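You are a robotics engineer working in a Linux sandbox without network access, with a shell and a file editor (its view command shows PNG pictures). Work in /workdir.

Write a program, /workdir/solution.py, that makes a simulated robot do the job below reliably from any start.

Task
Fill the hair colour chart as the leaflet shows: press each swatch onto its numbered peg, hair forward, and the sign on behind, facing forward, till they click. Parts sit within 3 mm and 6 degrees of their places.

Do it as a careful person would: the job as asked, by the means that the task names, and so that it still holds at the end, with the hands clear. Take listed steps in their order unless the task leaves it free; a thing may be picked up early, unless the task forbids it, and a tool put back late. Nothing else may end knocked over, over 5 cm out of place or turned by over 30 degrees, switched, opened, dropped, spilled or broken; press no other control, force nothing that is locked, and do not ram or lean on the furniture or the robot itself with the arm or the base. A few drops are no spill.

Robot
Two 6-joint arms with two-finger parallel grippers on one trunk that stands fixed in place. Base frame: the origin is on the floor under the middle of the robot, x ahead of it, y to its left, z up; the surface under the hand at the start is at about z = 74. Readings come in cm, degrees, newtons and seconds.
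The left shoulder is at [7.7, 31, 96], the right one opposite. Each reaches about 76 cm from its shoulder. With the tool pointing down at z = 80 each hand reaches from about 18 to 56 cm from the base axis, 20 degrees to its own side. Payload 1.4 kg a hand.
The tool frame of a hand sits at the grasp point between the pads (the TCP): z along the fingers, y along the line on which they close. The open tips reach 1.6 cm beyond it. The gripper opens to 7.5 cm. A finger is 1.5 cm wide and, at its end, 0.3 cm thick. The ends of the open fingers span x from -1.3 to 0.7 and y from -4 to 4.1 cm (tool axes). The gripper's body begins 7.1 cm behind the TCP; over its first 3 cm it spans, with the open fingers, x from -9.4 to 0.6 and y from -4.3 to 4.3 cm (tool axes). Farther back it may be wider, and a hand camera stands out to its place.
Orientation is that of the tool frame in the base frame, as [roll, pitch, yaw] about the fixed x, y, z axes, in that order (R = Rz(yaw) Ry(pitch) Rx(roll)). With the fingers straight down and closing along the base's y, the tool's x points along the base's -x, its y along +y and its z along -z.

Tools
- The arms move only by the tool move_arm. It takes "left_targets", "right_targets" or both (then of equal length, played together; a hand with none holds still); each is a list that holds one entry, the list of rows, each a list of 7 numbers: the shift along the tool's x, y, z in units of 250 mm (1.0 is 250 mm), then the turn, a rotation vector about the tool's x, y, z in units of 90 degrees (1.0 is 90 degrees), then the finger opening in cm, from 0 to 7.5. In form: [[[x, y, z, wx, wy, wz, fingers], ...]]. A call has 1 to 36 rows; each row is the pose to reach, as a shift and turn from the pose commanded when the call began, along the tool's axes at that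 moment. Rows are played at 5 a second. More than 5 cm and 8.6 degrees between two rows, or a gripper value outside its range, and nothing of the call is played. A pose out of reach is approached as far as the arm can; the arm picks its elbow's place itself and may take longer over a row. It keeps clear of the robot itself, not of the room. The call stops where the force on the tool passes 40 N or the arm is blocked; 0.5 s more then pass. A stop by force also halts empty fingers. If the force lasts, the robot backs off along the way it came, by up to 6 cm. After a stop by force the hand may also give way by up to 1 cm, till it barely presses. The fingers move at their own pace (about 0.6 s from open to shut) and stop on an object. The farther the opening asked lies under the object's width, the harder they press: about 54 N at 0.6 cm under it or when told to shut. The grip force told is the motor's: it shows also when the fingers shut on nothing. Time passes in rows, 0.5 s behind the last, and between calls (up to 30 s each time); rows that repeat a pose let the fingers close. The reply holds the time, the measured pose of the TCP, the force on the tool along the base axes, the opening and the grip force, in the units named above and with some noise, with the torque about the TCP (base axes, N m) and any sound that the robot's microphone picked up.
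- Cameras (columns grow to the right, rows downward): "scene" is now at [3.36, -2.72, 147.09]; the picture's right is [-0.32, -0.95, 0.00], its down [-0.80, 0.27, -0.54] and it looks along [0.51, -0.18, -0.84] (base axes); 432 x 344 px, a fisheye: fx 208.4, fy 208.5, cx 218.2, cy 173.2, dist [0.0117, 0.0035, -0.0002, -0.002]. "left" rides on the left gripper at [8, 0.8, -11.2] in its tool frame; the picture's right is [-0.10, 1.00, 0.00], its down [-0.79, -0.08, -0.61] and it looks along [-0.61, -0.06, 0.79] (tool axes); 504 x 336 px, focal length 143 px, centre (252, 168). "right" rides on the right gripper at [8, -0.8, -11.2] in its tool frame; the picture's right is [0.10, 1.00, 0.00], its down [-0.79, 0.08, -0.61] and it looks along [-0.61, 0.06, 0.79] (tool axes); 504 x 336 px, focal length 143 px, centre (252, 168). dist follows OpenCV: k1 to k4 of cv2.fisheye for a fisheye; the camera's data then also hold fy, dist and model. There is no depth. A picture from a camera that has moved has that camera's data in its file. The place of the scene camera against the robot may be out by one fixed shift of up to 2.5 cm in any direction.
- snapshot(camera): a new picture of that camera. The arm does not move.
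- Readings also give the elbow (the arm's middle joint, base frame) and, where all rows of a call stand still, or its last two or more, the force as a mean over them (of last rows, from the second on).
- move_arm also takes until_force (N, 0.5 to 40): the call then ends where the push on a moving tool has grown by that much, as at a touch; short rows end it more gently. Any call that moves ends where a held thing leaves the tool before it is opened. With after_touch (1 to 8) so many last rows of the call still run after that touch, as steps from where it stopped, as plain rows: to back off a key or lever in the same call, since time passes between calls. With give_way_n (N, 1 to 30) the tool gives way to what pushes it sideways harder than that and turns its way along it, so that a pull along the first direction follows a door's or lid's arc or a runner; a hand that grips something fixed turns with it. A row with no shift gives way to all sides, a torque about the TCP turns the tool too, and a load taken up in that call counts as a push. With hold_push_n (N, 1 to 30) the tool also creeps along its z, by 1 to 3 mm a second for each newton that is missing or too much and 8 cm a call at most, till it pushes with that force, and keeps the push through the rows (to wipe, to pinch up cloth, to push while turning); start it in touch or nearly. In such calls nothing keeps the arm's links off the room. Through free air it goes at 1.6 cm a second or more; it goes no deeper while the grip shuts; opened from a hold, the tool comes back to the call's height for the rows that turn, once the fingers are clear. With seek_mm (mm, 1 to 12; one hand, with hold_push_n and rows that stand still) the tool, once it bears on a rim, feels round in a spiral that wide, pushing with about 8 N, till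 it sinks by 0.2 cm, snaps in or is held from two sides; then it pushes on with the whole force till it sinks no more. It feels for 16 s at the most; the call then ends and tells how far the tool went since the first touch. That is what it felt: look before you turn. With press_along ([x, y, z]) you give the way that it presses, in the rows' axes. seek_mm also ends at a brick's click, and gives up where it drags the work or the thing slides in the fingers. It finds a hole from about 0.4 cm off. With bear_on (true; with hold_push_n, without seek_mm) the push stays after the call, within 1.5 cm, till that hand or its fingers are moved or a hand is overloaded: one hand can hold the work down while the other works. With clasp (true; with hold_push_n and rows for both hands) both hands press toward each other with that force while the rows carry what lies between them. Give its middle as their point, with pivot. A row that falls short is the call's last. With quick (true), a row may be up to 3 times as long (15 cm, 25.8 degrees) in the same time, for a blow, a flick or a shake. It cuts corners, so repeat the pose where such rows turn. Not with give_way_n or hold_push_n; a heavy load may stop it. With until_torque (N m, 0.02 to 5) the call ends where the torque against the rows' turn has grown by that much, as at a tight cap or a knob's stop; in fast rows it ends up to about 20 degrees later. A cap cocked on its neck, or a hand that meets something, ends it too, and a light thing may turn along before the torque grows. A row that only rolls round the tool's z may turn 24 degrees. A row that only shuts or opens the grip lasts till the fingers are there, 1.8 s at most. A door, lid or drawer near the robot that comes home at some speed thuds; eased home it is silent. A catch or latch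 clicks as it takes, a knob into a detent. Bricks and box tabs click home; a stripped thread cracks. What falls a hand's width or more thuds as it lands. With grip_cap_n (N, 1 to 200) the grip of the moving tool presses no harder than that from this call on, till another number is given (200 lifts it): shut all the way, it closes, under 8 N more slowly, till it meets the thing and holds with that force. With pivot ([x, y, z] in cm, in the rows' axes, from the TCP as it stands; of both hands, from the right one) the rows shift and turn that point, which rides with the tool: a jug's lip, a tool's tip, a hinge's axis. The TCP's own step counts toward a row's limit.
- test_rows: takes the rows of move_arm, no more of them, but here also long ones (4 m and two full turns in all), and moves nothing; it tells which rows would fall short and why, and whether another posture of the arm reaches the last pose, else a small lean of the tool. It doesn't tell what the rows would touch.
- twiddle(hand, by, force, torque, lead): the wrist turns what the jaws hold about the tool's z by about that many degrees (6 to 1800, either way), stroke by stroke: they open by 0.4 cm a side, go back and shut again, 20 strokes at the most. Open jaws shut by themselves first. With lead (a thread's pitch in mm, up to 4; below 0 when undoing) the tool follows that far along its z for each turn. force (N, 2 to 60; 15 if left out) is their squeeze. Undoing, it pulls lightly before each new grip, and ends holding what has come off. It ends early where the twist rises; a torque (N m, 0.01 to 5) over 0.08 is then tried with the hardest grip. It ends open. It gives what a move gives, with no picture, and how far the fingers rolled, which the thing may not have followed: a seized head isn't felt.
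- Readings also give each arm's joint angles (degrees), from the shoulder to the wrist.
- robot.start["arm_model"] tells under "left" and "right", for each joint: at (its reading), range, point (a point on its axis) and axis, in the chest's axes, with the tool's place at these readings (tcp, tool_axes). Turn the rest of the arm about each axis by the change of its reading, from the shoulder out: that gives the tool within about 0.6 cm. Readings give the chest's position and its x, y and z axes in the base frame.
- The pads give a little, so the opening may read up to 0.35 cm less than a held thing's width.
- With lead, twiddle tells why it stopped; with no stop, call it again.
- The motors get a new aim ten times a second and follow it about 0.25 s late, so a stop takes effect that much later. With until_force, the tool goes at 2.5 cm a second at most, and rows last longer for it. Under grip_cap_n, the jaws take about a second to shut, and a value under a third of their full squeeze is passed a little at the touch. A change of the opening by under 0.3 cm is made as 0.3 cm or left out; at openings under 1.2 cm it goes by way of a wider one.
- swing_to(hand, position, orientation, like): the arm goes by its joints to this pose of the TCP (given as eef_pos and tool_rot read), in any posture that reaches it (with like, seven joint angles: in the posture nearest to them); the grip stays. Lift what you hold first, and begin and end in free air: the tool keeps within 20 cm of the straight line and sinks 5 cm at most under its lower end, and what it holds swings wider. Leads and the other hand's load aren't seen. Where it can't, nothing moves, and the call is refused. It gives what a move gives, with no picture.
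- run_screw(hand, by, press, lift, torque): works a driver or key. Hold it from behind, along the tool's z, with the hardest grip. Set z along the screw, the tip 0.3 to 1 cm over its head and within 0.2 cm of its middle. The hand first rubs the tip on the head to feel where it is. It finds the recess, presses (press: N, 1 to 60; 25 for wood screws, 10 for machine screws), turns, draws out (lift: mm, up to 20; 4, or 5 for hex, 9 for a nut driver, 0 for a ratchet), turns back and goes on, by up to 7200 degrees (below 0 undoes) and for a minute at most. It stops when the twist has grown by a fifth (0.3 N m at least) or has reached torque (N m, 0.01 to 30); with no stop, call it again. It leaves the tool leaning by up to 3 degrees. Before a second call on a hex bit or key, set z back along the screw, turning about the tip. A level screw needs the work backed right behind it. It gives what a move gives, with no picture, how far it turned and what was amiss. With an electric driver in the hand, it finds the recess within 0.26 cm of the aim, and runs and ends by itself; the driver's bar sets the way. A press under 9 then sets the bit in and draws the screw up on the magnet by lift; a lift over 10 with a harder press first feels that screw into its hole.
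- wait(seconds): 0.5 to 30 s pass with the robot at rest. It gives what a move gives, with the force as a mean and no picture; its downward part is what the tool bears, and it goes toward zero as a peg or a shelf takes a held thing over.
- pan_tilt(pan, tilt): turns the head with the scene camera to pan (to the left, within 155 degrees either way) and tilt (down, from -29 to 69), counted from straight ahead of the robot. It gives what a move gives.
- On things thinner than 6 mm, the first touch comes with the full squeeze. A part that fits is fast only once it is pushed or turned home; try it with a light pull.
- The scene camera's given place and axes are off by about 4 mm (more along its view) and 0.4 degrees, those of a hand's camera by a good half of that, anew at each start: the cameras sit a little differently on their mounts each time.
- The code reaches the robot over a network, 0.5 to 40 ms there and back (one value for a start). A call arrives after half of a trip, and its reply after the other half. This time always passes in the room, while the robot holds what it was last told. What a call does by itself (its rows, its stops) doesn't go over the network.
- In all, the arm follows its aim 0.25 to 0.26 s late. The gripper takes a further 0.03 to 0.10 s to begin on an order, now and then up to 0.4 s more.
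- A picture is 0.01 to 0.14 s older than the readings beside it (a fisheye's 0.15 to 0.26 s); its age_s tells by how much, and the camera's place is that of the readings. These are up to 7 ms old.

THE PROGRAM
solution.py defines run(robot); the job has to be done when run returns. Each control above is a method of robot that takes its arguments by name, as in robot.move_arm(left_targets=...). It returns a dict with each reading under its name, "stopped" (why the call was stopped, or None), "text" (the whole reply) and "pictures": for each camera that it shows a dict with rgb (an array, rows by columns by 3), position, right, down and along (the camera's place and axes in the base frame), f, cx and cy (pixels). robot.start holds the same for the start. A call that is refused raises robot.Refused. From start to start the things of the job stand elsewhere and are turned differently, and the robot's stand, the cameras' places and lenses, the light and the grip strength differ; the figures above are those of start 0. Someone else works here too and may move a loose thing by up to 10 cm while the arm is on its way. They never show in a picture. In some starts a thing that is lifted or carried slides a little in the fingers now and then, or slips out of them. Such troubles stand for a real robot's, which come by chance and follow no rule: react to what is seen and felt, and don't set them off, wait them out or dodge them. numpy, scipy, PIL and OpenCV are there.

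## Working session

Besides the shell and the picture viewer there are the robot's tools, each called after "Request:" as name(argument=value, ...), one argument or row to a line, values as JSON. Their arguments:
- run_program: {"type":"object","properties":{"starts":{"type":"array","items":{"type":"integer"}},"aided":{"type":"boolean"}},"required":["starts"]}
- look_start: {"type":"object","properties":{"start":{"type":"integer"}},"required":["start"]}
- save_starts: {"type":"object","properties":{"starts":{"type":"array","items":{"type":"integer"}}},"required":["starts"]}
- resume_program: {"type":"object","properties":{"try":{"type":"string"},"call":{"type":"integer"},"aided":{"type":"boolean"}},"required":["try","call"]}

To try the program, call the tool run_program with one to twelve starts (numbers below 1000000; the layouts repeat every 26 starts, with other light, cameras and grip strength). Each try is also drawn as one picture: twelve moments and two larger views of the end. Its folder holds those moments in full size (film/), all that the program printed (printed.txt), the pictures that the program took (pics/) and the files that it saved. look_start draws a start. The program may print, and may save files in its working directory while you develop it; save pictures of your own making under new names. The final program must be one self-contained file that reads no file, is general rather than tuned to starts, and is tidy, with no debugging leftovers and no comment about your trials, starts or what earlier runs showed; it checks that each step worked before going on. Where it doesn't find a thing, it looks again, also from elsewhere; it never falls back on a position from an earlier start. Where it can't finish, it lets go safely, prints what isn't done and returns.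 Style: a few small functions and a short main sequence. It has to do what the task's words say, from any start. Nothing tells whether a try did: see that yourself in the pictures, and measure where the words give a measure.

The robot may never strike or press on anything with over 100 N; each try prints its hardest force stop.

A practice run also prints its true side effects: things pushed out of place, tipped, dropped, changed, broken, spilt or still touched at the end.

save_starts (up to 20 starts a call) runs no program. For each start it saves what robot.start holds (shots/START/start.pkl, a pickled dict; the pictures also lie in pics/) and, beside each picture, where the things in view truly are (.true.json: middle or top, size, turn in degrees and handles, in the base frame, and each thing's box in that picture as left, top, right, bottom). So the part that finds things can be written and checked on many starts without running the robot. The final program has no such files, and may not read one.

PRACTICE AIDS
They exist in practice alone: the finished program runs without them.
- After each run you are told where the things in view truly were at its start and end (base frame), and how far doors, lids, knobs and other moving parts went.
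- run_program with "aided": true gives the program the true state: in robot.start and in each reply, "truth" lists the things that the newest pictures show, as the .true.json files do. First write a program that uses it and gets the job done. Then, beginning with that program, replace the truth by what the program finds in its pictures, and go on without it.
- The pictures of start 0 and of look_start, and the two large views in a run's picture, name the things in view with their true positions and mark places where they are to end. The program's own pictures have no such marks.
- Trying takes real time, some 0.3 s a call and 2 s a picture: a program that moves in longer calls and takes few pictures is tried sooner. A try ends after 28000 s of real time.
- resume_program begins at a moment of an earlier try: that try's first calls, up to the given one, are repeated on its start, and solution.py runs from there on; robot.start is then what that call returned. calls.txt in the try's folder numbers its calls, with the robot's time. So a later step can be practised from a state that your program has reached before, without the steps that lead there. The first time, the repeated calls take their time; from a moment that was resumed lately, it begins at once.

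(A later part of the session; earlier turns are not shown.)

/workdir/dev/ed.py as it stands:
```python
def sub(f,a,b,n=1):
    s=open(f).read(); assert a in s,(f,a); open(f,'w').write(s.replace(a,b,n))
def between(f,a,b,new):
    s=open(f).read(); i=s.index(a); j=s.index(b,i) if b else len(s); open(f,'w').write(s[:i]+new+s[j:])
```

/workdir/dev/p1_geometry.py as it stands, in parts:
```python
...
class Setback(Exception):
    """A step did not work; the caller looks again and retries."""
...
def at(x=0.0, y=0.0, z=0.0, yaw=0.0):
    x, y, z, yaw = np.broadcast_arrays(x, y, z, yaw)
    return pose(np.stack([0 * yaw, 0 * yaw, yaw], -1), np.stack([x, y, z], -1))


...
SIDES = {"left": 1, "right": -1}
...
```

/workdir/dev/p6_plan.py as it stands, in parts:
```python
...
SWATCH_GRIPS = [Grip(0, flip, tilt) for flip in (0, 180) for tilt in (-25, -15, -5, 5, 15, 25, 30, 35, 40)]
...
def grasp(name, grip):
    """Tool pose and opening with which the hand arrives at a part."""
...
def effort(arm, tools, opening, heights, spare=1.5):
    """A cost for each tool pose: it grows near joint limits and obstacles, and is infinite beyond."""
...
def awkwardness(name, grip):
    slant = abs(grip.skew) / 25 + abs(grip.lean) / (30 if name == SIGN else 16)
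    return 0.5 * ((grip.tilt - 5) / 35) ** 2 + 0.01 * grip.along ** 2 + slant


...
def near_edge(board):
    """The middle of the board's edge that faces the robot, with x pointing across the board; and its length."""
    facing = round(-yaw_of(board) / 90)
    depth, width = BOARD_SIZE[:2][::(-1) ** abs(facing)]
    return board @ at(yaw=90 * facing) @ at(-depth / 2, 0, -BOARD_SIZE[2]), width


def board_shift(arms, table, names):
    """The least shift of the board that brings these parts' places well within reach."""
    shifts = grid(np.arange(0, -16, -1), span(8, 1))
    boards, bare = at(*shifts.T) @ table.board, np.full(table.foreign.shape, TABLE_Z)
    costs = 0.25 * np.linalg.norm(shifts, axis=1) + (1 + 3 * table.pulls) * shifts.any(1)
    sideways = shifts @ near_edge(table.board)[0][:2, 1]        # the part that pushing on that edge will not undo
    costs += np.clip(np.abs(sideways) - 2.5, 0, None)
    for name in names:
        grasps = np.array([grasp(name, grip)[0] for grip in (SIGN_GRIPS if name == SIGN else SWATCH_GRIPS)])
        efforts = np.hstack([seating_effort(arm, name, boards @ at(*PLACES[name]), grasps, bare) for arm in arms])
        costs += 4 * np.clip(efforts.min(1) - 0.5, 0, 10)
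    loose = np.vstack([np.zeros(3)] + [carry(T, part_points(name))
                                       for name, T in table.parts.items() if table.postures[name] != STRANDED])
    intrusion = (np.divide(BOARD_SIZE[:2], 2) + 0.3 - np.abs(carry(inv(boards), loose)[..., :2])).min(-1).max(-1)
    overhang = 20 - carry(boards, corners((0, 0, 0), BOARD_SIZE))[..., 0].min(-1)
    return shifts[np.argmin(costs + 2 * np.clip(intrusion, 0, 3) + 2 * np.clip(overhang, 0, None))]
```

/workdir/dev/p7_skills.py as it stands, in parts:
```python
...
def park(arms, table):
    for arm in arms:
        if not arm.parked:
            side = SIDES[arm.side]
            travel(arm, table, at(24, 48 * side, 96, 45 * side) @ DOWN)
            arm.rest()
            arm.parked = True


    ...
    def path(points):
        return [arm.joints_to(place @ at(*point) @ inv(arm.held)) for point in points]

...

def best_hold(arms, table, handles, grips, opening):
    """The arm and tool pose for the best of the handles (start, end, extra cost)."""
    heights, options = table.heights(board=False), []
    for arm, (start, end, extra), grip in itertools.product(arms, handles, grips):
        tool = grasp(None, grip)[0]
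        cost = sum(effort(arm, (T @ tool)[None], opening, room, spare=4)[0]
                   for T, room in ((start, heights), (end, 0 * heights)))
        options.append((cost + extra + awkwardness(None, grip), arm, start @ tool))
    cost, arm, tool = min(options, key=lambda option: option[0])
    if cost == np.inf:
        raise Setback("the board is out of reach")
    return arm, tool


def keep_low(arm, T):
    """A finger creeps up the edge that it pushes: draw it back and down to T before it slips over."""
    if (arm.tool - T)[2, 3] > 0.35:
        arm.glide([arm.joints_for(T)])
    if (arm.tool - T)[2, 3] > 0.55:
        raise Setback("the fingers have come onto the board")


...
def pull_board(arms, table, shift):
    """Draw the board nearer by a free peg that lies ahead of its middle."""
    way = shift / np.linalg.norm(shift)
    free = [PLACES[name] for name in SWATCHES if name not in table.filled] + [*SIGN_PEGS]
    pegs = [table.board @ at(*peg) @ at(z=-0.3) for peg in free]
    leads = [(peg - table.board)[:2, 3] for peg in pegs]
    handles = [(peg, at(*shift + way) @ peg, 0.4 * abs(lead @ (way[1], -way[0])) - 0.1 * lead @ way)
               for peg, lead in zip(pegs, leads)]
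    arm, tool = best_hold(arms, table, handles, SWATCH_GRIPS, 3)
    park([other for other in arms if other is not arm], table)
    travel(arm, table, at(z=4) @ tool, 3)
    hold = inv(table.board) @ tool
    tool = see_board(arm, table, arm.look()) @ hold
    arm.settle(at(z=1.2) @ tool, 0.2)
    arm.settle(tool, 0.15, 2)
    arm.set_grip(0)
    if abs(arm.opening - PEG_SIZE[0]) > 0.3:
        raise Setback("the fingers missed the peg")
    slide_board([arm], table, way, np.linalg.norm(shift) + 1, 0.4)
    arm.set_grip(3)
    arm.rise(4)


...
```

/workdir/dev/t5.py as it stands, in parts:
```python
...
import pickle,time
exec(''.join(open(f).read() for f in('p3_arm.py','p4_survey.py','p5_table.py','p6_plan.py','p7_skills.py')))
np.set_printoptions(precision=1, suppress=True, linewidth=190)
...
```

Request:
run_program(
  starts=[100,101,102,103,104,105,106,107,108,109,110,111],
)

```text
start 100: the program ran to its end; ended at 815 s after 583 calls; force stops 0; side effects: none; picture: runs/037_start100/film.png
truly, at the start (base frame, cm): colour chart board middle [48.9, -1.1, 75.1], turned -90.0 degrees; rose pink hair swatch middle [52.1, 19.7, 74.9], turned -70.0 degrees; copper hair swatch middle [41.0, 25.2, 74.9], turned -100.0 degrees; teal hair swatch middle [46.7, 37.0, 74.9], turned -104.0 degrees; platinum hair swatch middle [68.6, 19.2, 74.9], turned -88.0 degrees; cherry red hair swatch middle [54.2, 29.4, 74.9], turned -116.0 degrees; black hair swatch middle [60.4, 37.8, 74.9], turned -174.0 degrees; moss green hair swatch middle [50.9, -21.1, 74.9], turned -72.0 degrees; golden hair swatch middle [40.2, -23.3, 74.9], turned -93.0 degrees; violet hair swatch middle [43.2, -33.1, 74.9], turned -53.0 degrees; chestnut hair swatch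 middle [60.4, -23.1, 74.9], turned -94.0 degrees; ink blue hair swatch middle [61.0, -29.5, 74.9], turned -96.0 degrees; slate grey hair swatch middle [54.0, -39.2, 74.9], turned -60.0 degrees; hair colour sign middle [69.2, -14.4, 77.4], turned -94.0 degrees
truly, at the end (base frame, cm): colour chart board middle [44.9, -2.2, 75.1], turned -91.0 degrees; rose pink hair swatch middle [38.6, 5.1, 76.3], turned -90.0 degrees; copper hair swatch middle [47.9, 0.1, 76.3], turned -90.0 degrees; teal hair swatch middle [38.4, -9.5, 76.3], turned -91.0 degrees; platinum hair swatch middle [47.8, -9.6, 76.3], turned -91.0 degrees; cherry red hair swatch middle [38.6, 10.1, 76.3], turned -91.0 degrees; black hair swatch middle [48.0, 9.9, 76.3], turned -90.0 degrees; moss green hair swatch middle [38.3, -14.5, 76.3], turned -90.0 degrees; golden hair swatch middle [47.8, -4.7, 76.3], turned -91.0 degrees; violet hair swatch middle [38.5, 0.3, 76.3], turned -91.0 degrees; chestnut hair swatch middle [48.0, 5.1, 76.3], turned -91.0 degrees; ink blue hair swatch middle [38.4, -4.6, 76.3], turned -92.0 degrees; slate grey hair swatch middle [47.7, -14.6, 76.3], turned -90.0 degrees; hair colour sign middle [54.8, -2.4, 78.8], turned -91.0 degrees
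Looking again: the golden has been moved
The chart is complete.

start 101: the program ran to its end; ended at 933 s after 620 calls; force stops 0; side effects: none; picture: runs/037_start101/film.png
truly, at the start (base frame, cm): colour chart board middle [44.8, 13.3, 75.1], turned -7.0 degrees; rose pink hair swatch middle [41.7, 31.3, 74.9], turned -71.0 degrees; copper hair swatch middle [44.7, 37.4, 74.9], turned -86.0 degrees; teal hair swatch middle [40.0, 45.3, 74.9], turned -79.0 degrees; platinum hair swatch middle [58.9, 31.6, 74.9], turned -115.0 degrees; cherry red hair swatch middle [56.3, 38.5, 74.9], turned -83.0 degrees; black hair swatch middle [62.6, 46.2, 74.9], turned -110.0 degrees; moss green hair swatch middle [48.4, -7.0, 74.9], turned 177.0 degrees; golden hair swatch middle [37.2, -18.2, 74.9], turned -90.0 degrees; violet hair swatch middle [46.6, -16.7, 74.9], turned -113.0 degrees; chestnut hair swatch middle [61.9, -12.7, 74.9], turned -97.0 degrees; ink blue hair swatch middle [60.9, -17.9, 74.9], turned -85.0 degrees; slate grey hair swatch middle [49.0, -29.2, 74.9], turned 12.0 degrees; hair colour sign middle [71.9, -17.3, 77.4], turned -108.0 degrees
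truly, at the end (base frame, cm): colour chart board middle [41.2, 13.2, 75.1], turned -8.0 degrees; rose pink hair swatch middle [33.1, 7.8, 76.3], turned -7.0 degrees; copper hair swatch middle [39.2, 16.5, 76.3], turned -8.0 degrees; teal hair swatch middle [47.6, 5.8, 76.3], turned -8.0 degrees; platinum hair swatch middle [48.9, 15.1, 76.3], turned -8.0 degrees; cherry red hair swatch middle [28.2, 8.5, 76.3], turned -9.0 degrees; black hair swatch middle [29.5, 17.8, 76.3], turned -8.0 degrees; moss green hair swatch middle [52.5, 5.1, 76.3], turned -7.0 degrees; golden hair swatch middle [44.1, 15.8, 76.3], turned -7.0 degrees; violet hair swatch middle [37.9, 7.2, 76.3], turned -9.0 degrees; chestnut hair swatch middle [34.4, 17.1, 76.3], turned -8.0 degrees; ink blue hair swatch middle [42.8, 6.5, 76.3], turned -7.0 degrees; slate grey hair swatch middle [53.8, 14.4, 76.3], turned -7.0 degrees; hair colour sign middle [42.6, 23.0, 78.8], turned -8.0 degrees
The chart is complete.

start 102: the program ran to its end; ended at 966 s after 648 calls; force stops 0; side effects: none; picture: runs/037_start102/film.png
truly, at the start (base frame, cm): colour chart board middle [40.6, 0.8, 75.1], turned -168.0 degrees; rose pink hair swatch middle [45.8, 23.1, 74.9], turned -98.0 degrees; copper hair swatch middle [46.1, 29.1, 74.9], turned -100.0 degrees; teal hair swatch middle [36.7, 35.4, 74.9], turned 63.0 degrees; platinum hair swatch middle [57.7, 21.0, 74.9], turned -92.0 degrees; cherry red hair swatch middle [56.4, 27.2, 74.9], turned -79.0 degrees; black hair swatch middle [55.7, 34.8, 74.9], turned 117.0 degrees; moss green hair swatch middle [46.3, -20.0, 74.9], turned -102.0 degrees; golden hair swatch middle [45.9, -28.5, 74.9], turned -101.0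 degrees; violet hair swatch middle [34.9, -26.7, 74.9], turned -148.0 degrees; chestnut hair swatch middle [59.3, -21.1, 74.9], turned -101.0 degrees; ink blue hair swatch middle [60.3, -28.6, 74.9], turned -81.0 degrees; slate grey hair swatch middle [63.4, -36.0, 74.9], turned -121.0 degrees; hair colour sign middle [73.3, -26.8, 77.4], turned -80.0 degrees
truly, at the end (base frame, cm): colour chart board middle [40.6, 0.8, 75.1], turned -167.0 degrees; rose pink hair swatch middle [46.3, 8.6, 76.3], turned -166.0 degrees; copper hair swatch middle [43.6, -1.6, 76.3], turned -168.0 degrees; teal hair swatch middle [32.0, 5.4, 76.3], turned -167.0 degrees; platinum hair swatch middle [34.1, -3.8, 76.3], turned -168.0 degrees; cherry red hair swatch middle [51.2, 9.7, 76.3], turned -167.0 degrees; black hair swatch middle [53.2, 0.5, 76.3], turned -168.0 degrees; moss green hair swatch middle [27.2, 4.3, 76.3], turned -166.0 degrees; golden hair swatch middle [38.9, -2.7, 76.3], turned -168.0 degrees; violet hair swatch middle [41.7, 7.6, 76.3], turned -169.0 degrees; chestnut hair swatch middle [48.4, -0.6, 76.3], turned -167.0 degrees; ink blue hair swatch middle [36.8, 6.5, 76.3], turned -167.0 degrees; slate grey hair swatch middle [29.2, -4.8, 76.3], turned -166.0 degrees; hair colour sign middle [42.8, -8.9, 78.8], turned -168.0 degrees
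Looking again: the left arm was stopped: stopped in row 24 (left hand): the held thing left the tool; the commanded pose is now the measured one
The chart is complete.

start 103: the program ran to its end; ended at 978 s after 648 calls; force stops 0; side effects: none; picture: runs/037_start103/film.png
truly, at the start (base frame, cm): colour chart board middle [46.7, 0.0, 75.1], turned -18.0 degrees; rose pink hair swatch middle [40.1, 22.6, 74.9], turned -95.0 degrees; copper hair swatch middle [46.7, 27.9, 74.9], turned -90.0 degrees; teal hair swatch middle [36.3, 34.8, 74.9], turned -51.0 degrees; platinum hair swatch middle [61.3, 21.6, 74.9], turned -100.0 degrees; cherry red hair swatch middle [60.3, 28.6, 74.9], turned -85.0 degrees; black hair swatch middle [59.5, 35.5, 74.9], turned -68.0 degrees; moss green hair swatch middle [40.4, -20.3, 74.9], turned -87.0 degrees; golden hair swatch middle [33.9, -26.7, 74.9], turned -89.0 degrees; violet hair swatch middle [45.4, -29.4, 74.9], turned 60.0 degrees; chestnut hair swatch middle [52.2, -21.6, 74.9], turned -91.0 degrees; ink blue hair swatch middle [55.0, -28.3, 74.9], turned -81.0 degrees; slate grey hair swatch middle [57.1, -36.5, 74.9], turned -72.0 degrees; hair colour sign middle [65.6, -28.3, 77.4], turned -86.0 degrees
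truly, at the end (base frame, cm): colour chart board middle [38.4, 0.3, 75.1], turned -19.0 degrees; rose pink hair swatch middle [29.4, -3.4, 76.3], turned -20.0 degrees; copper hair swatch middle [37.1, 3.9, 76.3], turned -19.0 degrees; teal hair swatch middle [43.4, -8.2, 76.3], turned -18.0 degrees; platinum hair swatch middle [46.4, 0.7, 76.3], turned -19.0 degrees; cherry red hair swatch middle [24.7, -1.9, 76.3], turned -20.0 degrees; black hair swatch middle [27.8, 7.0, 76.3], turned -19.0 degrees; moss green hair swatch middle [47.9, -9.8, 76.3], turned -20.0 degrees; golden hair swatch middle [41.7, 2.3, 76.3], turned -20.0 degrees; violet hair swatch middle [34.1, -5.0, 76.3], turned -18.0 degrees; chestnut hair swatch middle [32.5, 5.4, 76.3], turned -19.0 degrees; ink blue hair swatch middle [38.7, -6.6, 76.3], turned -19.0 degrees; slate grey hair swatch middle [51.0, -0.9, 76.3], turned -19.0 degrees; hair colour sign middle [41.6, 9.6, 78.8], turned -19.0 degrees
Looking again: the board is out of reach
Looking again: the board is out of reach
Looking again: the board is out of reach
Looking again: the board is out of reach
Looking again: the board is out of reach
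Not done: putting the board back

start 104: the program ran to its end; ended at 1136 s after 717 calls; force stops 0; side effects: none; picture: runs/037_start104/film.png
truly, at the start (base frame, cm): colour chart board middle [49.4, -6.2, 75.1], turned 15.0 degrees; rose pink hair swatch middle [45.7, 15.9, 74.9], turned -103.0 degrees; copper hair swatch middle [50.9, 22.2, 74.9], turned -86.0 degrees; teal hair swatch middle [47.9, 31.5, 74.9], turned -97.0 degrees; platinum hair swatch middle [58.0, 14.1, 74.9], turned -108.0 degrees; cherry red hair swatch middle [67.3, 17.4, 74.9], turned -98.0 degrees; black hair swatch middle [57.7, 34.0, 74.9], turned 21.0 degrees; moss green hair swatch middle [42.1, -26.5, 74.9], turned -58.0 degrees; golden hair swatch middle [52.0, -30.0, 74.9], turned -102.0 degrees; violet hair swatch middle [44.7, -38.5, 74.9], turned -165.0 degrees; chestnut hair swatch middle [66.0, -26.3, 74.9], turned -56.0 degrees; ink blue hair swatch middle [61.4, -34.0, 74.9], turned -101.0 degrees; slate grey hair swatch middle [52.9, -39.9, 74.9], turned -13.0 degrees; hair colour sign middle [74.6, -33.9, 77.4], turned -99.0 degrees
truly, at the end (base frame, cm): colour chart board middle [49.3, -3.5, 75.1], turned 18.0 degrees; rose pink hair swatch middle [44.3, -11.9, 76.3], turned 19.0 degrees; copper hair swatch middle [46.0, -1.4, 76.3], turned 17.0 degrees; teal hair swatch middle [58.2, -7.2, 76.3], turned 18.0 degrees; platinum hair swatch middle [55.3, 1.7, 76.3], turned 18.0 degrees; cherry red hair swatch middle [39.6, -13.4, 76.3], turned 18.0 degrees; black hair swatch middle [36.7, -4.5, 76.3], turned 18.0 degrees; moss green hair swatch middle [62.9, -5.7, 76.3], turned 19.0 degrees; golden hair swatch middle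 [50.7, 0.1, 76.3], turned 18.0 degrees; violet hair swatch middle [48.9, -10.3, 76.3], turned 18.0 degrees; chestnut hair swatch middle [41.4, -2.9, 76.3], turned 18.0 degrees; ink blue hair swatch middle [53.6, -8.8, 76.3], turned 18.0 degrees; slate grey hair swatch middle [60.0, 3.2, 76.3], turned 19.0 degrees; hair colour sign middle [46.1, 5.9, 78.8], turned 18.0 degrees
Looking again: the fingers do not get to the board's edge
The chart is complete.

start 105: the program ran to its end; ended at 875 s after 606 calls; force stops 0; side effects: none; picture: runs/037_start105/film.png
truly, at the start (base frame, cm): colour chart board middle [53.0, -5.5, 75.1], turned -87.0 degrees; rose pink hair swatch middle [43.7, 17.1, 74.9], turned -77.0 degrees; copper hair swatch middle [47.5, 22.6, 74.9], turned -89.0 degrees; teal hair swatch middle [37.9, 27.6, 74.9], turned -78.0 degrees; platinum hair swatch middle [54.7, 14.3, 74.9], turned -93.0 degrees; cherry red hair swatch middle [66.4, 17.9, 74.9], turned -67.0 degrees; black hair swatch middle [58.2, 26.1, 74.9], turned -3.0 degrees; moss green hair swatch middle [46.5, -26.1, 74.9], turned -97.0 degrees; golden hair swatch middle [36.5, -25.7, 74.9], turned -101.0 degrees; violet hair swatch middle [35.9, -34.6, 74.9], turned 177.0 degrees; chestnut hair swatch middle [58.5, -26.3, 74.9], turned -89.0 degrees; ink blue hair swatch middle [53.9, -33.8, 74.9], turned -61.0 degrees; slate grey hair swatch middle [53.7, -44.6, 74.9], turned -64.0 degrees; hair colour sign middle [67.5, -32.0, 77.4], turned -107.0 degrees
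truly, at the end (base frame, cm): colour chart board middle [53.5, -6.7, 75.1], turned -89.0 degrees; rose pink hair swatch middle [47.0, 0.5, 76.3], turned -89.0 degrees; copper hair swatch middle [56.5, -4.3, 76.3], turned -89.0 degrees; teal hair swatch middle [47.2, -14.2, 76.3], turned -89.0 degrees; platinum hair swatch middle [56.6, -14.0, 76.3], turned -90.0 degrees; cherry red hair swatch middle [47.0, 5.4, 76.3], turned -88.0 degrees; black hair swatch middle [56.4, 5.5, 76.3], turned -88.0 degrees; moss green hair swatch middle [47.2, -19.0, 76.3], turned -90.0 degrees; golden hair swatch middle [56.5, -9.1, 76.3], turned -90.0 degrees; violet hair swatch middle [47.1, -4.3, 76.3], turned -90.0 degrees; chestnut hair swatch middle [56.4, 0.7, 76.3], turned -89.0 degrees; ink blue hair swatch middle [47.1, -9.3, 76.3], turned -89.0 degrees; slate grey hair swatch middle [56.6, -19.0, 76.3], turned -89.0 degrees; hair colour sign middle [63.4, -6.6, 78.8], turned -89.0 degrees
Looking again: the fingers do not get to the black
The chart is complete.

start 106: the program ran to its end; ended at 842 s after 584 calls; force stops 0; side effects: none; picture: runs/037_start106/film.png
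truly, at the start (base frame, cm): colour chart board middle [50.9, -0.9, 75.1], turned -90.0 degrees; rose pink hair swatch middle [39.4, 21.1, 74.9], turned -21.0 degrees; copper hair swatch middle [44.8, 28.4, 74.9], turned -92.0 degrees; teal hair swatch middle [41.6, 36.6, 74.9], turned -91.0 degrees; platinum hair swatch middle [52.6, 20.5, 74.9], turned 82.0 degrees; cherry red hair swatch middle [58.9, 26.4, 74.9], turned 92.0 degrees; black hair swatch middle [59.3, 37.2, 74.9], turned -68.0 degrees; moss green hair swatch middle [39.1, -21.0, 74.9], turned -101.0 degrees; golden hair swatch middle [41.2, -27.1, 74.9], turned -99.0 degrees; violet hair swatch middle [47.1, -38.9, 74.9], turned -64.0 degrees; chestnut hair swatch middle [59.9, -20.0, 74.9], turned -83.0 degrees; ink blue hair swatch middle [63.0, -28.3, 74.9], turned -107.0 degrees; slate grey hair swatch middle [52.2, -28.2, 74.9], turned -70.0 degrees; hair colour sign middle [79.1, -22.3, 77.4], turned -76.0 degrees
truly, at the end (base frame, cm): colour chart board middle [51.0, 0.4, 75.1], turned -89.0 degrees; rose pink hair swatch middle [44.4, 7.5, 76.3], turned -87.0 degrees; copper hair swatch middle [53.9, 2.9, 76.3], turned -89.0 degrees; teal hair swatch middle [44.8, -7.1, 76.3], turned -89.0 degrees; platinum hair swatch middle [54.2, -6.9, 76.3], turned -88.0 degrees; cherry red hair swatch middle [44.3, 12.5, 76.3], turned -90.0 degrees; black hair swatch middle [53.7, 12.7, 76.3], turned -88.0 degrees; moss green hair swatch middle [44.9, -12.0, 76.3], turned -89.0 degrees; golden hair swatch middle [54.1, -2.0, 76.3], turned -89.0 degrees; violet hair swatch middle [44.6, 2.7, 76.3], turned -88.0 degrees; chestnut hair swatch middle [53.8, 7.8, 76.3], turned -89.0 degrees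; ink blue hair swatch middle [44.7, -2.2, 76.3], turned -89.0 degrees; slate grey hair swatch middle [54.3, -11.8, 76.3], turned -89.0 degrees; hair colour sign middle [60.9, 0.7, 78.8], turned -89.0 degrees
The chart is complete.

start 107: the program ran to its end; ended at 1052 s after 703 calls; force stops 0; side effects: none; picture: runs/037_start107/film.png
truly, at the start (base frame, cm): colour chart board middle [49.2, -1.1, 75.1], turned -9.0 degrees; rose pink hair swatch middle [44.7, 21.1, 74.9], turned -112.0 degrees; copper hair swatch middle [33.4, 20.4, 74.9], turned -116.0 degrees; teal hair swatch middle [41.0, 29.2, 74.9], turned -45.0 degrees; platinum hair swatch middle [54.9, 17.3, 74.9], turned -76.0 degrees; cherry red hair swatch middle [66.1, 23.9, 74.9], turned -72.0 degrees; black hair swatch middle [66.0, 35.5, 74.9], turned -124.0 degrees; moss green hair swatch middle [45.8, -20.0, 74.9], turned -52.0 degrees; golden hair swatch middle [42.4, -28.6, 74.9], turned -104.0 degrees; violet hair swatch middle [44.0, -35.4, 74.9], turned -76.0 degrees; chestnut hair swatch middle [62.4, -21.6, 74.9], turned -92.0 degrees; ink blue hair swatch middle [58.2, -29.0, 74.9], turned 79.0 degrees; slate grey hair swatch middle [58.5, -38.2, 74.9], turned 59.0 degrees; hair colour sign middle [71.7, -20.6, 77.4], turned -107.0 degrees
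truly, at the end (base frame, cm): colour chart board middle [49.5, 1.6, 75.1], turned -6.0 degrees; rose pink hair swatch middle [41.5, -4.0, 76.3], turned -7.0 degrees; copper hair swatch middle [47.4, 4.8, 76.3], turned -6.0 degrees; teal hair swatch middle [56.2, -5.6, 76.3], turned -5.0 degrees; platinum hair swatch middle [57.1, 3.7, 76.3], turned -7.0 degrees; cherry red hair swatch middle [36.6, -3.5, 76.3], turned -6.0 degrees; black hair swatch middle [37.6, 5.8, 76.3], turned -6.0 degrees; moss green hair swatch middle [61.0, -6.1, 76.3], turned -6.0 degrees; golden hair swatch middle [52.2, 4.3, 76.3], turned -7.0 degrees; violet hair swatch middle [46.4, -4.6, 76.3], turned -6.0 degrees; chestnut hair swatch middle [42.5, 5.3, 76.3], turned -7.0 degrees; ink blue hair swatch middle [51.2, -5.1, 76.3], turned -7.0 degrees; slate grey hair swatch middle [62.0, 3.2, 76.3], turned -6.0 degrees; hair colour sign middle [50.6, 11.4, 78.8], turned -6.0 degrees
The chart is complete.

start 108: the program ran to its end; ended at 1145 s after 730 calls; force stops 0; side effects: none; picture: runs/037_start108/film.png
truly, at the start (base frame, cm): colour chart board middle [38.7, -0.2, 75.1], turned 83.0 degrees; rose pink hair swatch middle [43.0, 21.4, 74.9], turned -89.0 degrees; copper hair swatch middle [39.6, 27.1, 74.9], turned -87.0 degrees; teal hair swatch middle [39.9, 37.4, 74.9], turned -90.0 degrees; platinum hair swatch middle [57.5, 21.0, 74.9], turned -108.0 degrees; cherry red hair swatch middle [53.6, 29.9, 74.9], turned -91.0 degrees; black hair swatch middle [61.7, 36.1, 74.9], turned -74.0 degrees; moss green hair swatch middle [46.0, -20.5, 74.9], turned -85.0 degrees; golden hair swatch middle [43.7, -29.5, 74.9], turned -99.0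 degrees; violet hair swatch middle [39.1, -36.0, 74.9], turned -82.0 degrees; chestnut hair swatch middle [57.3, -8.2, 74.9], turned -86.0 degrees; ink blue hair swatch middle [57.9, -19.8, 74.9], turned -60.0 degrees; slate grey hair swatch middle [58.7, -27.3, 74.9], turned -90.0 degrees; hair colour sign middle [66.5, -27.5, 77.4], turned -91.0 degrees
truly, at the end (base frame, cm): colour chart board middle [38.7, -0.2, 75.1], turned 83.0 degrees; rose pink hair swatch middle [44.2, -8.3, 76.3], turned 83.0 degrees; copper hair swatch middle [35.4, -2.4, 76.3], turned 82.0 degrees; teal hair swatch middle [45.9, 6.3, 76.3], turned 82.0 degrees; platinum hair swatch middle [36.6, 7.4, 76.3], turned 82.0 degrees; cherry red hair swatch middle [43.6, -13.2, 76.3], turned 82.0 degrees; black hair swatch middle [34.3, -12.1, 76.3], turned 82.0 degrees; moss green hair swatch middle [46.5, 11.2, 76.3], turned 84.0 degrees; golden hair swatch middle [36.0, 2.6, 76.3], turned 84.0 degrees; violet hair swatch middle [44.8, -3.4, 76.3], turned 84.0 degrees; chestnut hair swatch middle [34.9, -7.1, 76.3], turned 85.0 degrees; ink blue hair swatch middle [45.3, 1.5, 76.3], turned 84.0 degrees; slate grey hair swatch middle [37.2, 12.4, 76.3], turned 85.0 degrees; hair colour sign middle [28.9, 0.9, 78.8], turned 83.0 degrees
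The chart is complete.

start 109: the program ran to its end; ended at 1040 s after 678 calls; force stops 0; side effects: none; picture: runs/037_start109/film.png
truly, at the start (base frame, cm): colour chart board middle [41.0, 1.8, 75.1], turned 173.0 degrees; rose pink hair swatch middle [42.8, 22.6, 74.9], turned -103.0 degrees; copper hair swatch middle [47.3, 28.7, 74.9], turned -86.0 degrees; teal hair swatch middle [34.2, 34.8, 74.9], turned -104.0 degrees; platinum hair swatch middle [54.8, 19.1, 74.9], turned -87.0 degrees; cherry red hair swatch middle [58.6, 26.4, 74.9], turned -73.0 degrees; black hair swatch middle [55.1, 35.7, 74.9], turned -125.0 degrees; moss green hair swatch middle [38.7, -18.1, 74.9], turned -111.0 degrees; golden hair swatch middle [38.6, -25.3, 74.9], turned 93.0 degrees; violet hair swatch middle [41.0, -31.9, 74.9], turned -99.0 degrees; chestnut hair swatch middle [54.4, -17.9, 74.9], turned -91.0 degrees; ink blue hair swatch middle [51.2, -26.0, 74.9], turned -73.0 degrees; slate grey hair swatch middle [51.4, -34.3, 74.9], turned -119.0 degrees; hair colour sign middle [73.5, -18.6, 77.4], turned -103.0 degrees
truly, at the end (base frame, cm): colour chart board middle [38.9, 1.8, 75.1], turned 171.0 degrees; rose pink hair swatch middle [47.2, 7.0, 76.3], turned 170.0 degrees; copper hair swatch middle [40.9, -1.5, 76.3], turned 171.0 degrees; teal hair swatch middle [32.7, 9.3, 76.3], turned 170.0 degrees; platinum hair swatch middle [31.2, 0.0, 76.3], turned 172.0 degrees; cherry red hair swatch middle [52.0, 6.3, 76.3], turned 171.0 degrees; black hair swatch middle [50.6, -3.0, 76.3], turned 170.0 degrees; moss green hair swatch middle [27.8, 10.1, 76.3], turned 172.0 degrees; golden hair swatch middle [36.1,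 -0.7, 76.3], turned 170.0 degrees; violet hair swatch middle [42.3, 7.8, 76.3], turned 173.0 degrees; chestnut hair swatch middle [45.7, -2.2, 76.3], turned 171.0 degrees; ink blue hair swatch middle [37.4, 8.6, 76.3], turned 172.0 degrees; slate grey hair swatch middle [26.3, 0.8, 76.3], turned 172.0 degrees; hair colour sign middle [37.4, -7.9, 78.8], turned 171.0 degrees
Looking again: the moss green is not where it was
The chart is complete.

start 110: the program ran to its end; ended at 937 s after 621 calls; force stops 0; side effects: none; picture: runs/037_start110/film.png
truly, at the start (base frame, cm): colour chart board middle [48.6, 0.4, 75.1], turned -91.0 degrees; rose pink hair swatch middle [37.3, 20.5, 74.9], turned -82.0 degrees; copper hair swatch middle [39.6, 26.8, 74.9], turned -79.0 degrees; teal hair swatch middle [44.2, 36.3, 74.9], turned -110.0 degrees; platinum hair swatch middle [55.9, 20.1, 74.9], turned -98.0 degrees; cherry red hair swatch middle [53.5, 26.5, 74.9], turned -66.0 degrees; black hair swatch middle [57.4, 34.6, 74.9], turned 42.0 degrees; moss green hair swatch middle [41.7, -21.0, 74.9], turned -96.0 degrees; golden hair swatch middle [43.0, -27.3, 74.9], turned -115.0 degrees; violet hair swatch middle [35.5, -36.4, 74.9], turned -59.0 degrees; chestnut hair swatch middle [59.1, -21.3, 74.9], turned -120.0 degrees; ink blue hair swatch middle [54.7, -28.7, 74.9], turned -92.0 degrees; slate grey hair swatch middle [65.3, -35.5, 74.9], turned -84.0 degrees; hair colour sign middle [73.2, -19.7, 77.4], turned -61.0 degrees
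truly, at the end (base frame, cm): colour chart board middle [48.8, 1.7, 75.1], turned -91.0 degrees; rose pink hair swatch middle [42.5, 9.1, 76.3], turned -90.0 degrees; copper hair swatch middle [51.9, 4.1, 76.3], turned -90.0 degrees; teal hair swatch middle [42.4, -5.6, 76.3], turned -90.0 degrees; platinum hair swatch middle [51.8, -5.7, 76.3], turned -91.0 degrees; cherry red hair swatch middle [42.5, 14.0, 76.3], turned -91.0 degrees; black hair swatch middle [51.9, 13.9, 76.3], turned -91.0 degrees; moss green hair swatch middle [42.3, -10.4, 76.3], turned -92.0 degrees; golden hair swatch middle [51.8, -0.8, 76.3], turned -91.0 degrees; violet hair swatch middle [42.5, 4.2, 76.3], turned -90.0 degrees; chestnut hair swatch middle [51.9, 9.1, 76.3], turned -92.0 degrees; ink blue hair swatch middle [42.4, -0.7, 76.3], turned -91.0 degrees; slate grey hair swatch middle [51.7, -10.6, 76.3], turned -90.0 degrees; hair colour sign middle [58.7, 1.6, 78.8], turned -90.0 degrees
Looking again: the right arm was stopped: stopped in row 5 (right hand): the held thing left the tool; the commanded pose is now the measured one
The chart is complete.

start 111: the program ran to its end; ended at 1155 s after 735 calls; force stops 0; side effects: none; picture: runs/037_start111/film.png
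truly, at the start (base frame, cm): colour chart board middle [44.9, -0.1, 75.1], turned 94.0 degrees; rose pink hair swatch middle [45.6, 22.5, 74.9], turned -79.0 degrees; copper hair swatch middle [40.7, 28.0, 74.9], turned -96.0 degrees; teal hair swatch middle [43.7, 33.6, 74.9], turned -80.0 degrees; platinum hair swatch middle [60.4, 21.0, 74.9], turned -106.0 degrees; cherry red hair swatch middle [61.0, 28.0, 74.9], turned -94.0 degrees; black hair swatch middle [62.0, 39.0, 74.9], turned -102.0 degrees; moss green hair swatch middle [47.4, -20.9, 74.9], turned -65.0 degrees; golden hair swatch middle [39.7, -28.1, 74.9], turned -101.0 degrees; violet hair swatch middle [36.7, -36.6, 74.9], turned -86.0 degrees; chestnut hair swatch middle [58.4, -22.2, 74.9], turned -102.0 degrees; ink blue hair swatch middle [59.1, -28.4, 74.9], turned -98.0 degrees; slate grey hair swatch middle [48.5, -37.1, 74.9], turned -127.0 degrees; hair colour sign middle [72.2, -18.0, 74.8], turned 60.0 degrees
truly, at the end (base frame, cm): colour chart board middle [44.9, -0.1, 75.1], turned 94.0 degrees; rose pink hair swatch middle [51.8, -7.0, 76.3], turned 94.0 degrees; copper hair swatch middle [42.1, -2.8, 76.3], turned 95.0 degrees; teal hair swatch middle [50.7, 7.7, 76.3], turned 93.0 degrees; platinum hair swatch middle [41.3, 6.9, 76.3], turned 93.0 degrees; cherry red hair swatch middle [52.2, -11.9, 76.3], turned 93.0 degrees; black hair swatch middle [42.8, -12.6, 76.3], turned 94.0 degrees; moss green hair swatch middle [50.3, 12.6, 76.3], turned 95.0 degrees; golden hair swatch middle [41.7, 2.1, 76.3], turned 95.0 degrees; violet hair swatch middle [51.5, -2.1, 76.3], turned 93.0 degrees; chestnut hair swatch middle [42.4, -7.6, 76.3], turned 95.0 degrees; ink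 blue hair swatch middle [51.1, 2.8, 76.3], turned 95.0 degrees; slate grey hair swatch middle [41.0, 11.9, 76.3], turned 95.0 degrees; hair colour sign middle [35.0, -0.9, 78.8], turned 94.0 degrees
Looking again: the right arm was stopped: stopped in row 3 (right hand): the held thing left the tool; the commanded pose is now the measured one
The chart is complete.
```

```bash
cd /workdir; ls runs/037_start103; cat runs/037_start103/printed.txt; head -5 runs/037_start103/calls.txt; tail -40 runs/037_start103/calls.txt | cut -c1-150
```

```text
calls.txt
film
film.png
pics
printed.txt
solution.py
Looking again: the board is out of reach
Looking again: the board is out of reach
Looking again: the board is out of reach
Looking again: the board is out of reach
Looking again: the board is out of reach
Not done: putting the board back
1 5.2 s move_arm
2 5.9 s swing_to
3 9.0 s move_arm
4 9.7 s swing_to
5 10.9 s pan_tilt
609 898.9 s move_arm
610 900.3 s move_arm
611 901.6 s move_arm
612 909.4 s move_arm
613 910.1 s move_arm
614 910.9 s swing_to
615 911.9 s pan_tilt
616 912.9 s wait
617 912.9 s snapshot
618 921.4 s move_arm
619 922.2 s move_arm
620 923.2 s move_arm
621 924.1 s move_arm
622 925.5 s move_arm
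623 926.8 s move_arm
624 934.6 s move_arm
625 935.3 s move_arm
626 936.0 s swing_to
627 937.0 s pan_tilt
628 938.1 s wait
629 938.1 s snapshot
630 946.6 s move_arm
631 947.3 s move_arm
632 948.2 s move_arm
633 949.1 s move_arm
634 950.5 s move_arm
635 951.8 s move_arm
636 959.6 s move_arm
637 960.4 s move_arm
638 961.1 s swing_to
639 962.1 s pan_tilt
640 963.1 s wait
641 963.1 s snapshot
642 971.5 s move_arm
643 972.2 s move_arm
644 973.2 s move_arm
645 974.1 s move_arm
646 974.8 s move_arm
647 976.2 s move_arm
648 977.5 s move_arm
```

View /workdir/runs/037_start103/film.png

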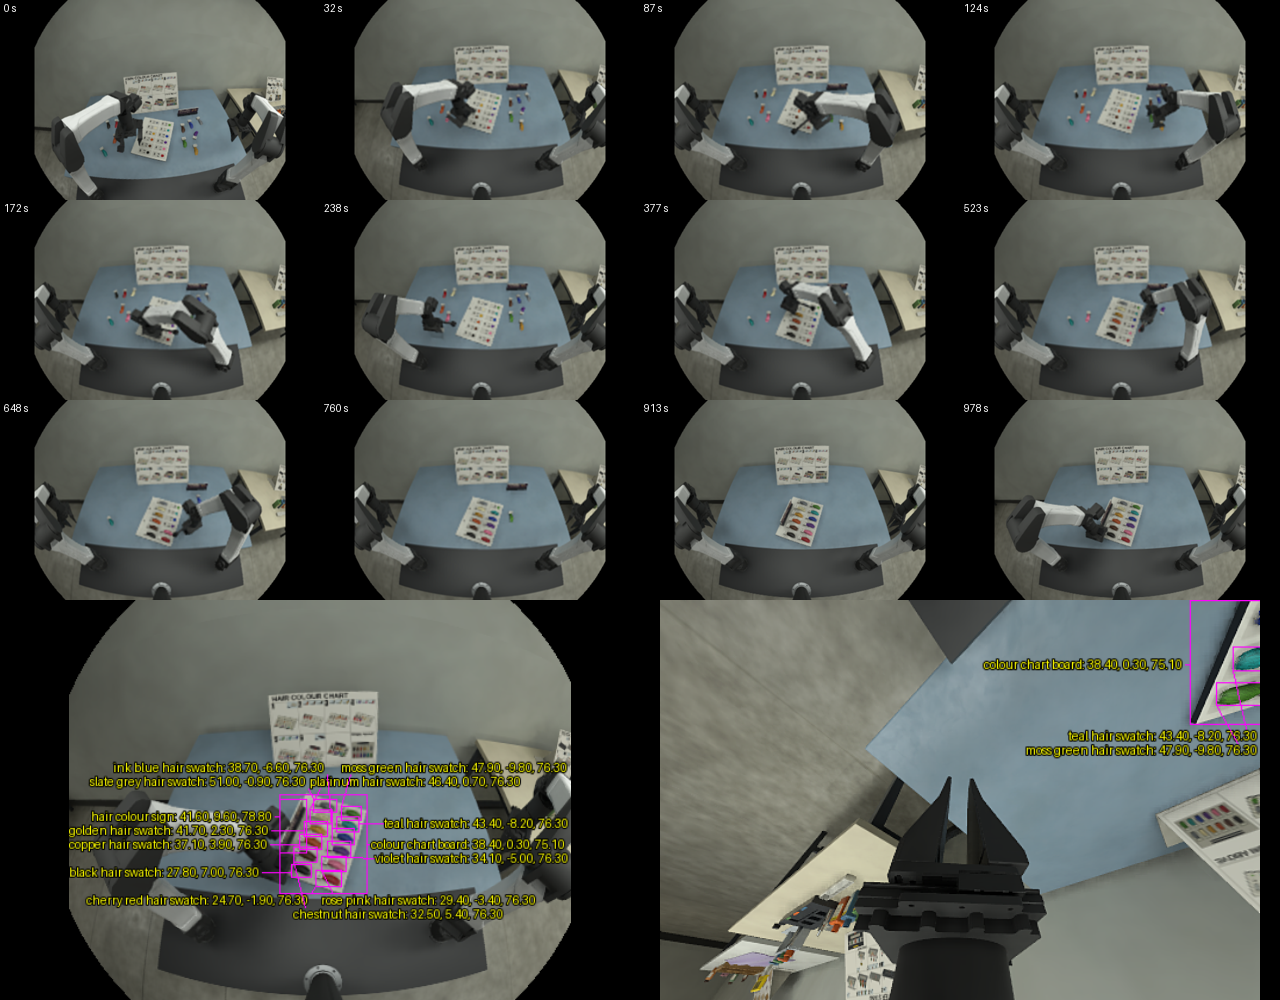

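```bash
cd /workdir/dev; cat t21.py; cat lay.py | head -40
```

```text
from lay import *
import pickle,time
exec(''.join(open(f).read() for f in('p3_arm.py','p4_survey.py','p5_table.py','p6_plan.py')))
class R: start=pickle.load(open('../shots/2/start.pkl','rb'))
arms=[Arm(R,s) for s in SIDES]
for s in range(26):
    L=layout(s); tb=Table(); tb.board=L['board']; tb.parts={n:L[n] for n in PLACES}
    sh=board_shift(arms,tb,PLACES); print(s,sh,round(float(sh@near_edge(tb.board)[0][:2,1]),1),end=' | ')
import json,glob,numpy as np,cv2,sys
exec(open('/workdir/dev/p1_geometry.py').read()+open('/workdir/dev/p2_vision.py').read())
def things(s):
    d={}
    for f in glob.glob(f'/workdir/shots/{s}/pics/*.true.json'):
        for t in json.load(open(f))['things']: d[t['name']]=t
    return d
def layout(s):
    L={}
    for n,t in things(s).items():
        T=at(*t['centre'],t['yaw'])
        if 'board' in n: L['board']=T@at(0,0,.3)
        elif 'sign' in n: L[SIGN]=T@at(0,0,-3.4); L['sign_t']=t
        elif 'swatch' in n: L[n.replace(' hair swatch','')]=T@at(0,2.82,-.9)
        else: L[n]=t
    return L
if __name__=='__main__':
    k=3.0; ims=[]
    for s in range(26):
        L=layout(s); im=np.full((int(70*k),int(110*k),3),255,np.uint8)
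        P=lambda p:np.round(np.c_[(55-p[:,1])*k,(92-p[:,0])*k]).astype(np.int32)
        def poly(T,p,c,fill=True):
            h=cv2.convexHull(P(carry(T,p))); (cv2.fillConvexPoly(im,h,c) if fill else cv2.polylines(im,[h],True,c))
        for sg in(1,-1):
            for r in(50,62): cv2.circle(im,tuple(map(int,P(np.array([[6,30*sg]]))[0])),int(r*k),(200,220,200))
        poly(L['board'],corners((0,0,0),BOARD_SIZE),(0,0,0),False)
        for n in SWATCHES:
            poly(L['board']@at(*PLACES[n]),corners((0,0,0),PEG_SIZE),(0,0,0))
            if n in L: poly(L[n],hair_hull(n),(120,180,250)); poly(L[n],corners((0,0,0),CLIP_SIZE),(0,0,200))
        poly(L['board']@at(*PLACES[SIGN]),corners((0,0,0),SIGN_FOOT),(200,0,200),False)
        if SIGN in L: poly(L[SIGN],corners((0,0,0),SIGN_FOOT),(200,0,200))
        cv2.putText(im,f'{s} n={len(L)}',(3,12),0,.45,(0,0,0)); ims.append(im)
    ims+=[ims[0]*0]*4
    cv2.imwrite('/tmp/a.png',np.vstack([np.hstack(ims[i:i+5]) for i in range(0,30,5)]))
```

```bash
cd /workdir/dev; cat > /tmp/e.py <<'EOF'
import sys; sys.path.insert(0,'/workdir/dev')
from ed import *
sub('p6_plan.py', '''def board_shift(arms, table, names):
    """The least shift of the board that brings these parts' places well within reach."""
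''', '''def pushing_holds(arm, board):
    """Ways (arm, tool pose, extra cost) to set shut fingers at this arm's end of the board's near edge."""
    (edge, width), side = near_edge(board), SIDES[arm.side]
    grips = [grip._replace(lean=lean) for grip in SWATCH_GRIPS for lean in (-12, 0, 12)]
    leaning_apart = [(tool, grip) for grip in grips if (tool := grasp(None, grip)[0])[1, 2] * side < -0.2]
    return [(arm, edge @ at(-0.5, side * (width / 2 - inset), -0.15) @ tool, inset + awkwardness(None, grip))
            for inset in (2, 5) for tool, grip in leaning_apart]


def best_hold(table, holds, shift, opening):
    """Of these holds on the board, the arm and tool pose that are best for shifting it."""
    heights = table.heights(board=False)
    costs = [extra + effort(arm, tool[None], opening, heights, spare=4)
             + effort(arm, at(*shift) @ tool[None], opening, 0 * heights, spare=4) for arm, tool, extra in holds]
    if np.min(costs) == np.inf:
        raise Setback("the board is out of reach")
    return holds[np.argmin(costs)][:2]


def board_shift(arms, table, names):
    """The least shift of the board that brings these parts' places well within reach and can be undone."""
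''')
sub('p6_plan.py', '''    for name in names:
        grasps =''', '''    for arm in arms:
        tools = np.array([tool for _, tool, _ in pushing_holds(arm, at(-1.5) @ table.board)])
        too_near = effort(arm, at(*shifts.T)[:, None] @ tools, 0, bare, spare=4).min(1) == np.inf
        costs += 10 * too_near * (np.linalg.norm(shifts, axis=1) > 3.7)
    for name in names:
        grasps =''')
between('p7_skills.py', 'def best_hold(', 'def keep_low', '')
sub('p7_skills.py', '''    leads = [(peg - table.board)[:2, 3] for peg in pegs]
    handles = [(peg, at(*shift + way) @ peg, 0.4 * abs(lead @ (way[1], -way[0])) - 0.1 * lead @ way)
               for peg, lead in zip(pegs, leads)]
    arm, tool = best_hold(arms, table, handles, SWATCH_GRIPS, 3)
''', '''    leads = np.array([(peg - table.board)[:2, 3] for peg in pegs])
    swerving = 0.4 * np.abs(leads @ (way[1], -way[0])) - 0.1 * leads @ way
    holds = [(arm, peg @ grasp(None, grip)[0], cost + awkwardness(None, grip))
             for arm in arms for peg, cost in zip(pegs, swerving) for grip in SWATCH_GRIPS]
    arm, tool = best_hold(table, holds, shift + way, 3)
''')
EOF
cat ed.py; python3 /tmp/e.py; grep -n "def push_board_back" -A26 p7_skills.py; grep -n "sliding the board" -A8 p7_skills.py
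```

```text
def sub(f,a,b,n=1):
    s=open(f).read(); assert a in s,(f,a); open(f,'w').write(s.replace(a,b,n))
def between(f,a,b,new):
    s=open(f).read(); i=s.index(a); j=s.index(b,i) if b else len(s); open(f,'w').write(s[:i]+new+s[j:])
417:def push_board_back(arms, table):
418-    """Push the board to where it stood, with a hand at each end of its near edge: one alone is too weak."""
419-    edge, width = near_edge(table.board)
420-    way = edge[:2, 0]
421-    length = (table.home - table.board)[:2, 3] @ way + 1.8
422-    if length < 3:
423-        raise Setback("the board has gone sideways")
424-    for arm in arms:
425-        side = SIDES[arm.side]
426-        ends = {inset: edge @ at(-0.5, side * (width / 2 - inset), -0.15) for inset in (2, 5)}
427-        handles = [(end, end @ at(length), inset) for inset, end in ends.items()]
428-        grips = [grip._replace(lean=lean) for grip in SWATCH_GRIPS for lean in (-12, 0, 12)]
429-        leaning_apart = [grip for grip in grips if grasp(None, grip)[0][1, 2] * side < -0.2]
430-        tool = at(*-1.2 * way) @ best_hold([arm], table, handles, leaning_apart, 0)[1]
431-        travel(arm, table, at(z=4) @ tool, 0)
432-        arm.straight(at(z=2) @ tool)
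433-        if arm.settle(tool, 0.2, 2) > 0.8:
434-            raise Setback("the fingers do not get to the board's edge")
435-    slide_board(arms, table, way, length, 0)
436-    for arm in arms:
437-        arm.straight(at(*-way, 4) @ arm.tool)
365:# ---------------------------------------------------------------- sliding the board
366-
367-def keep_low(arm, T):
368-    """A finger creeps up the edge that it pushes: draw it back and down to T before it slips over."""
369-    if (arm.tool - T)[2, 3] > 0.35:
370-        arm.glide([arm.joints_for(T)])
371-    if (arm.tool - T)[2, 3] > 0.55:
372-        raise Setback("the fingers have come onto the board")
373-
```

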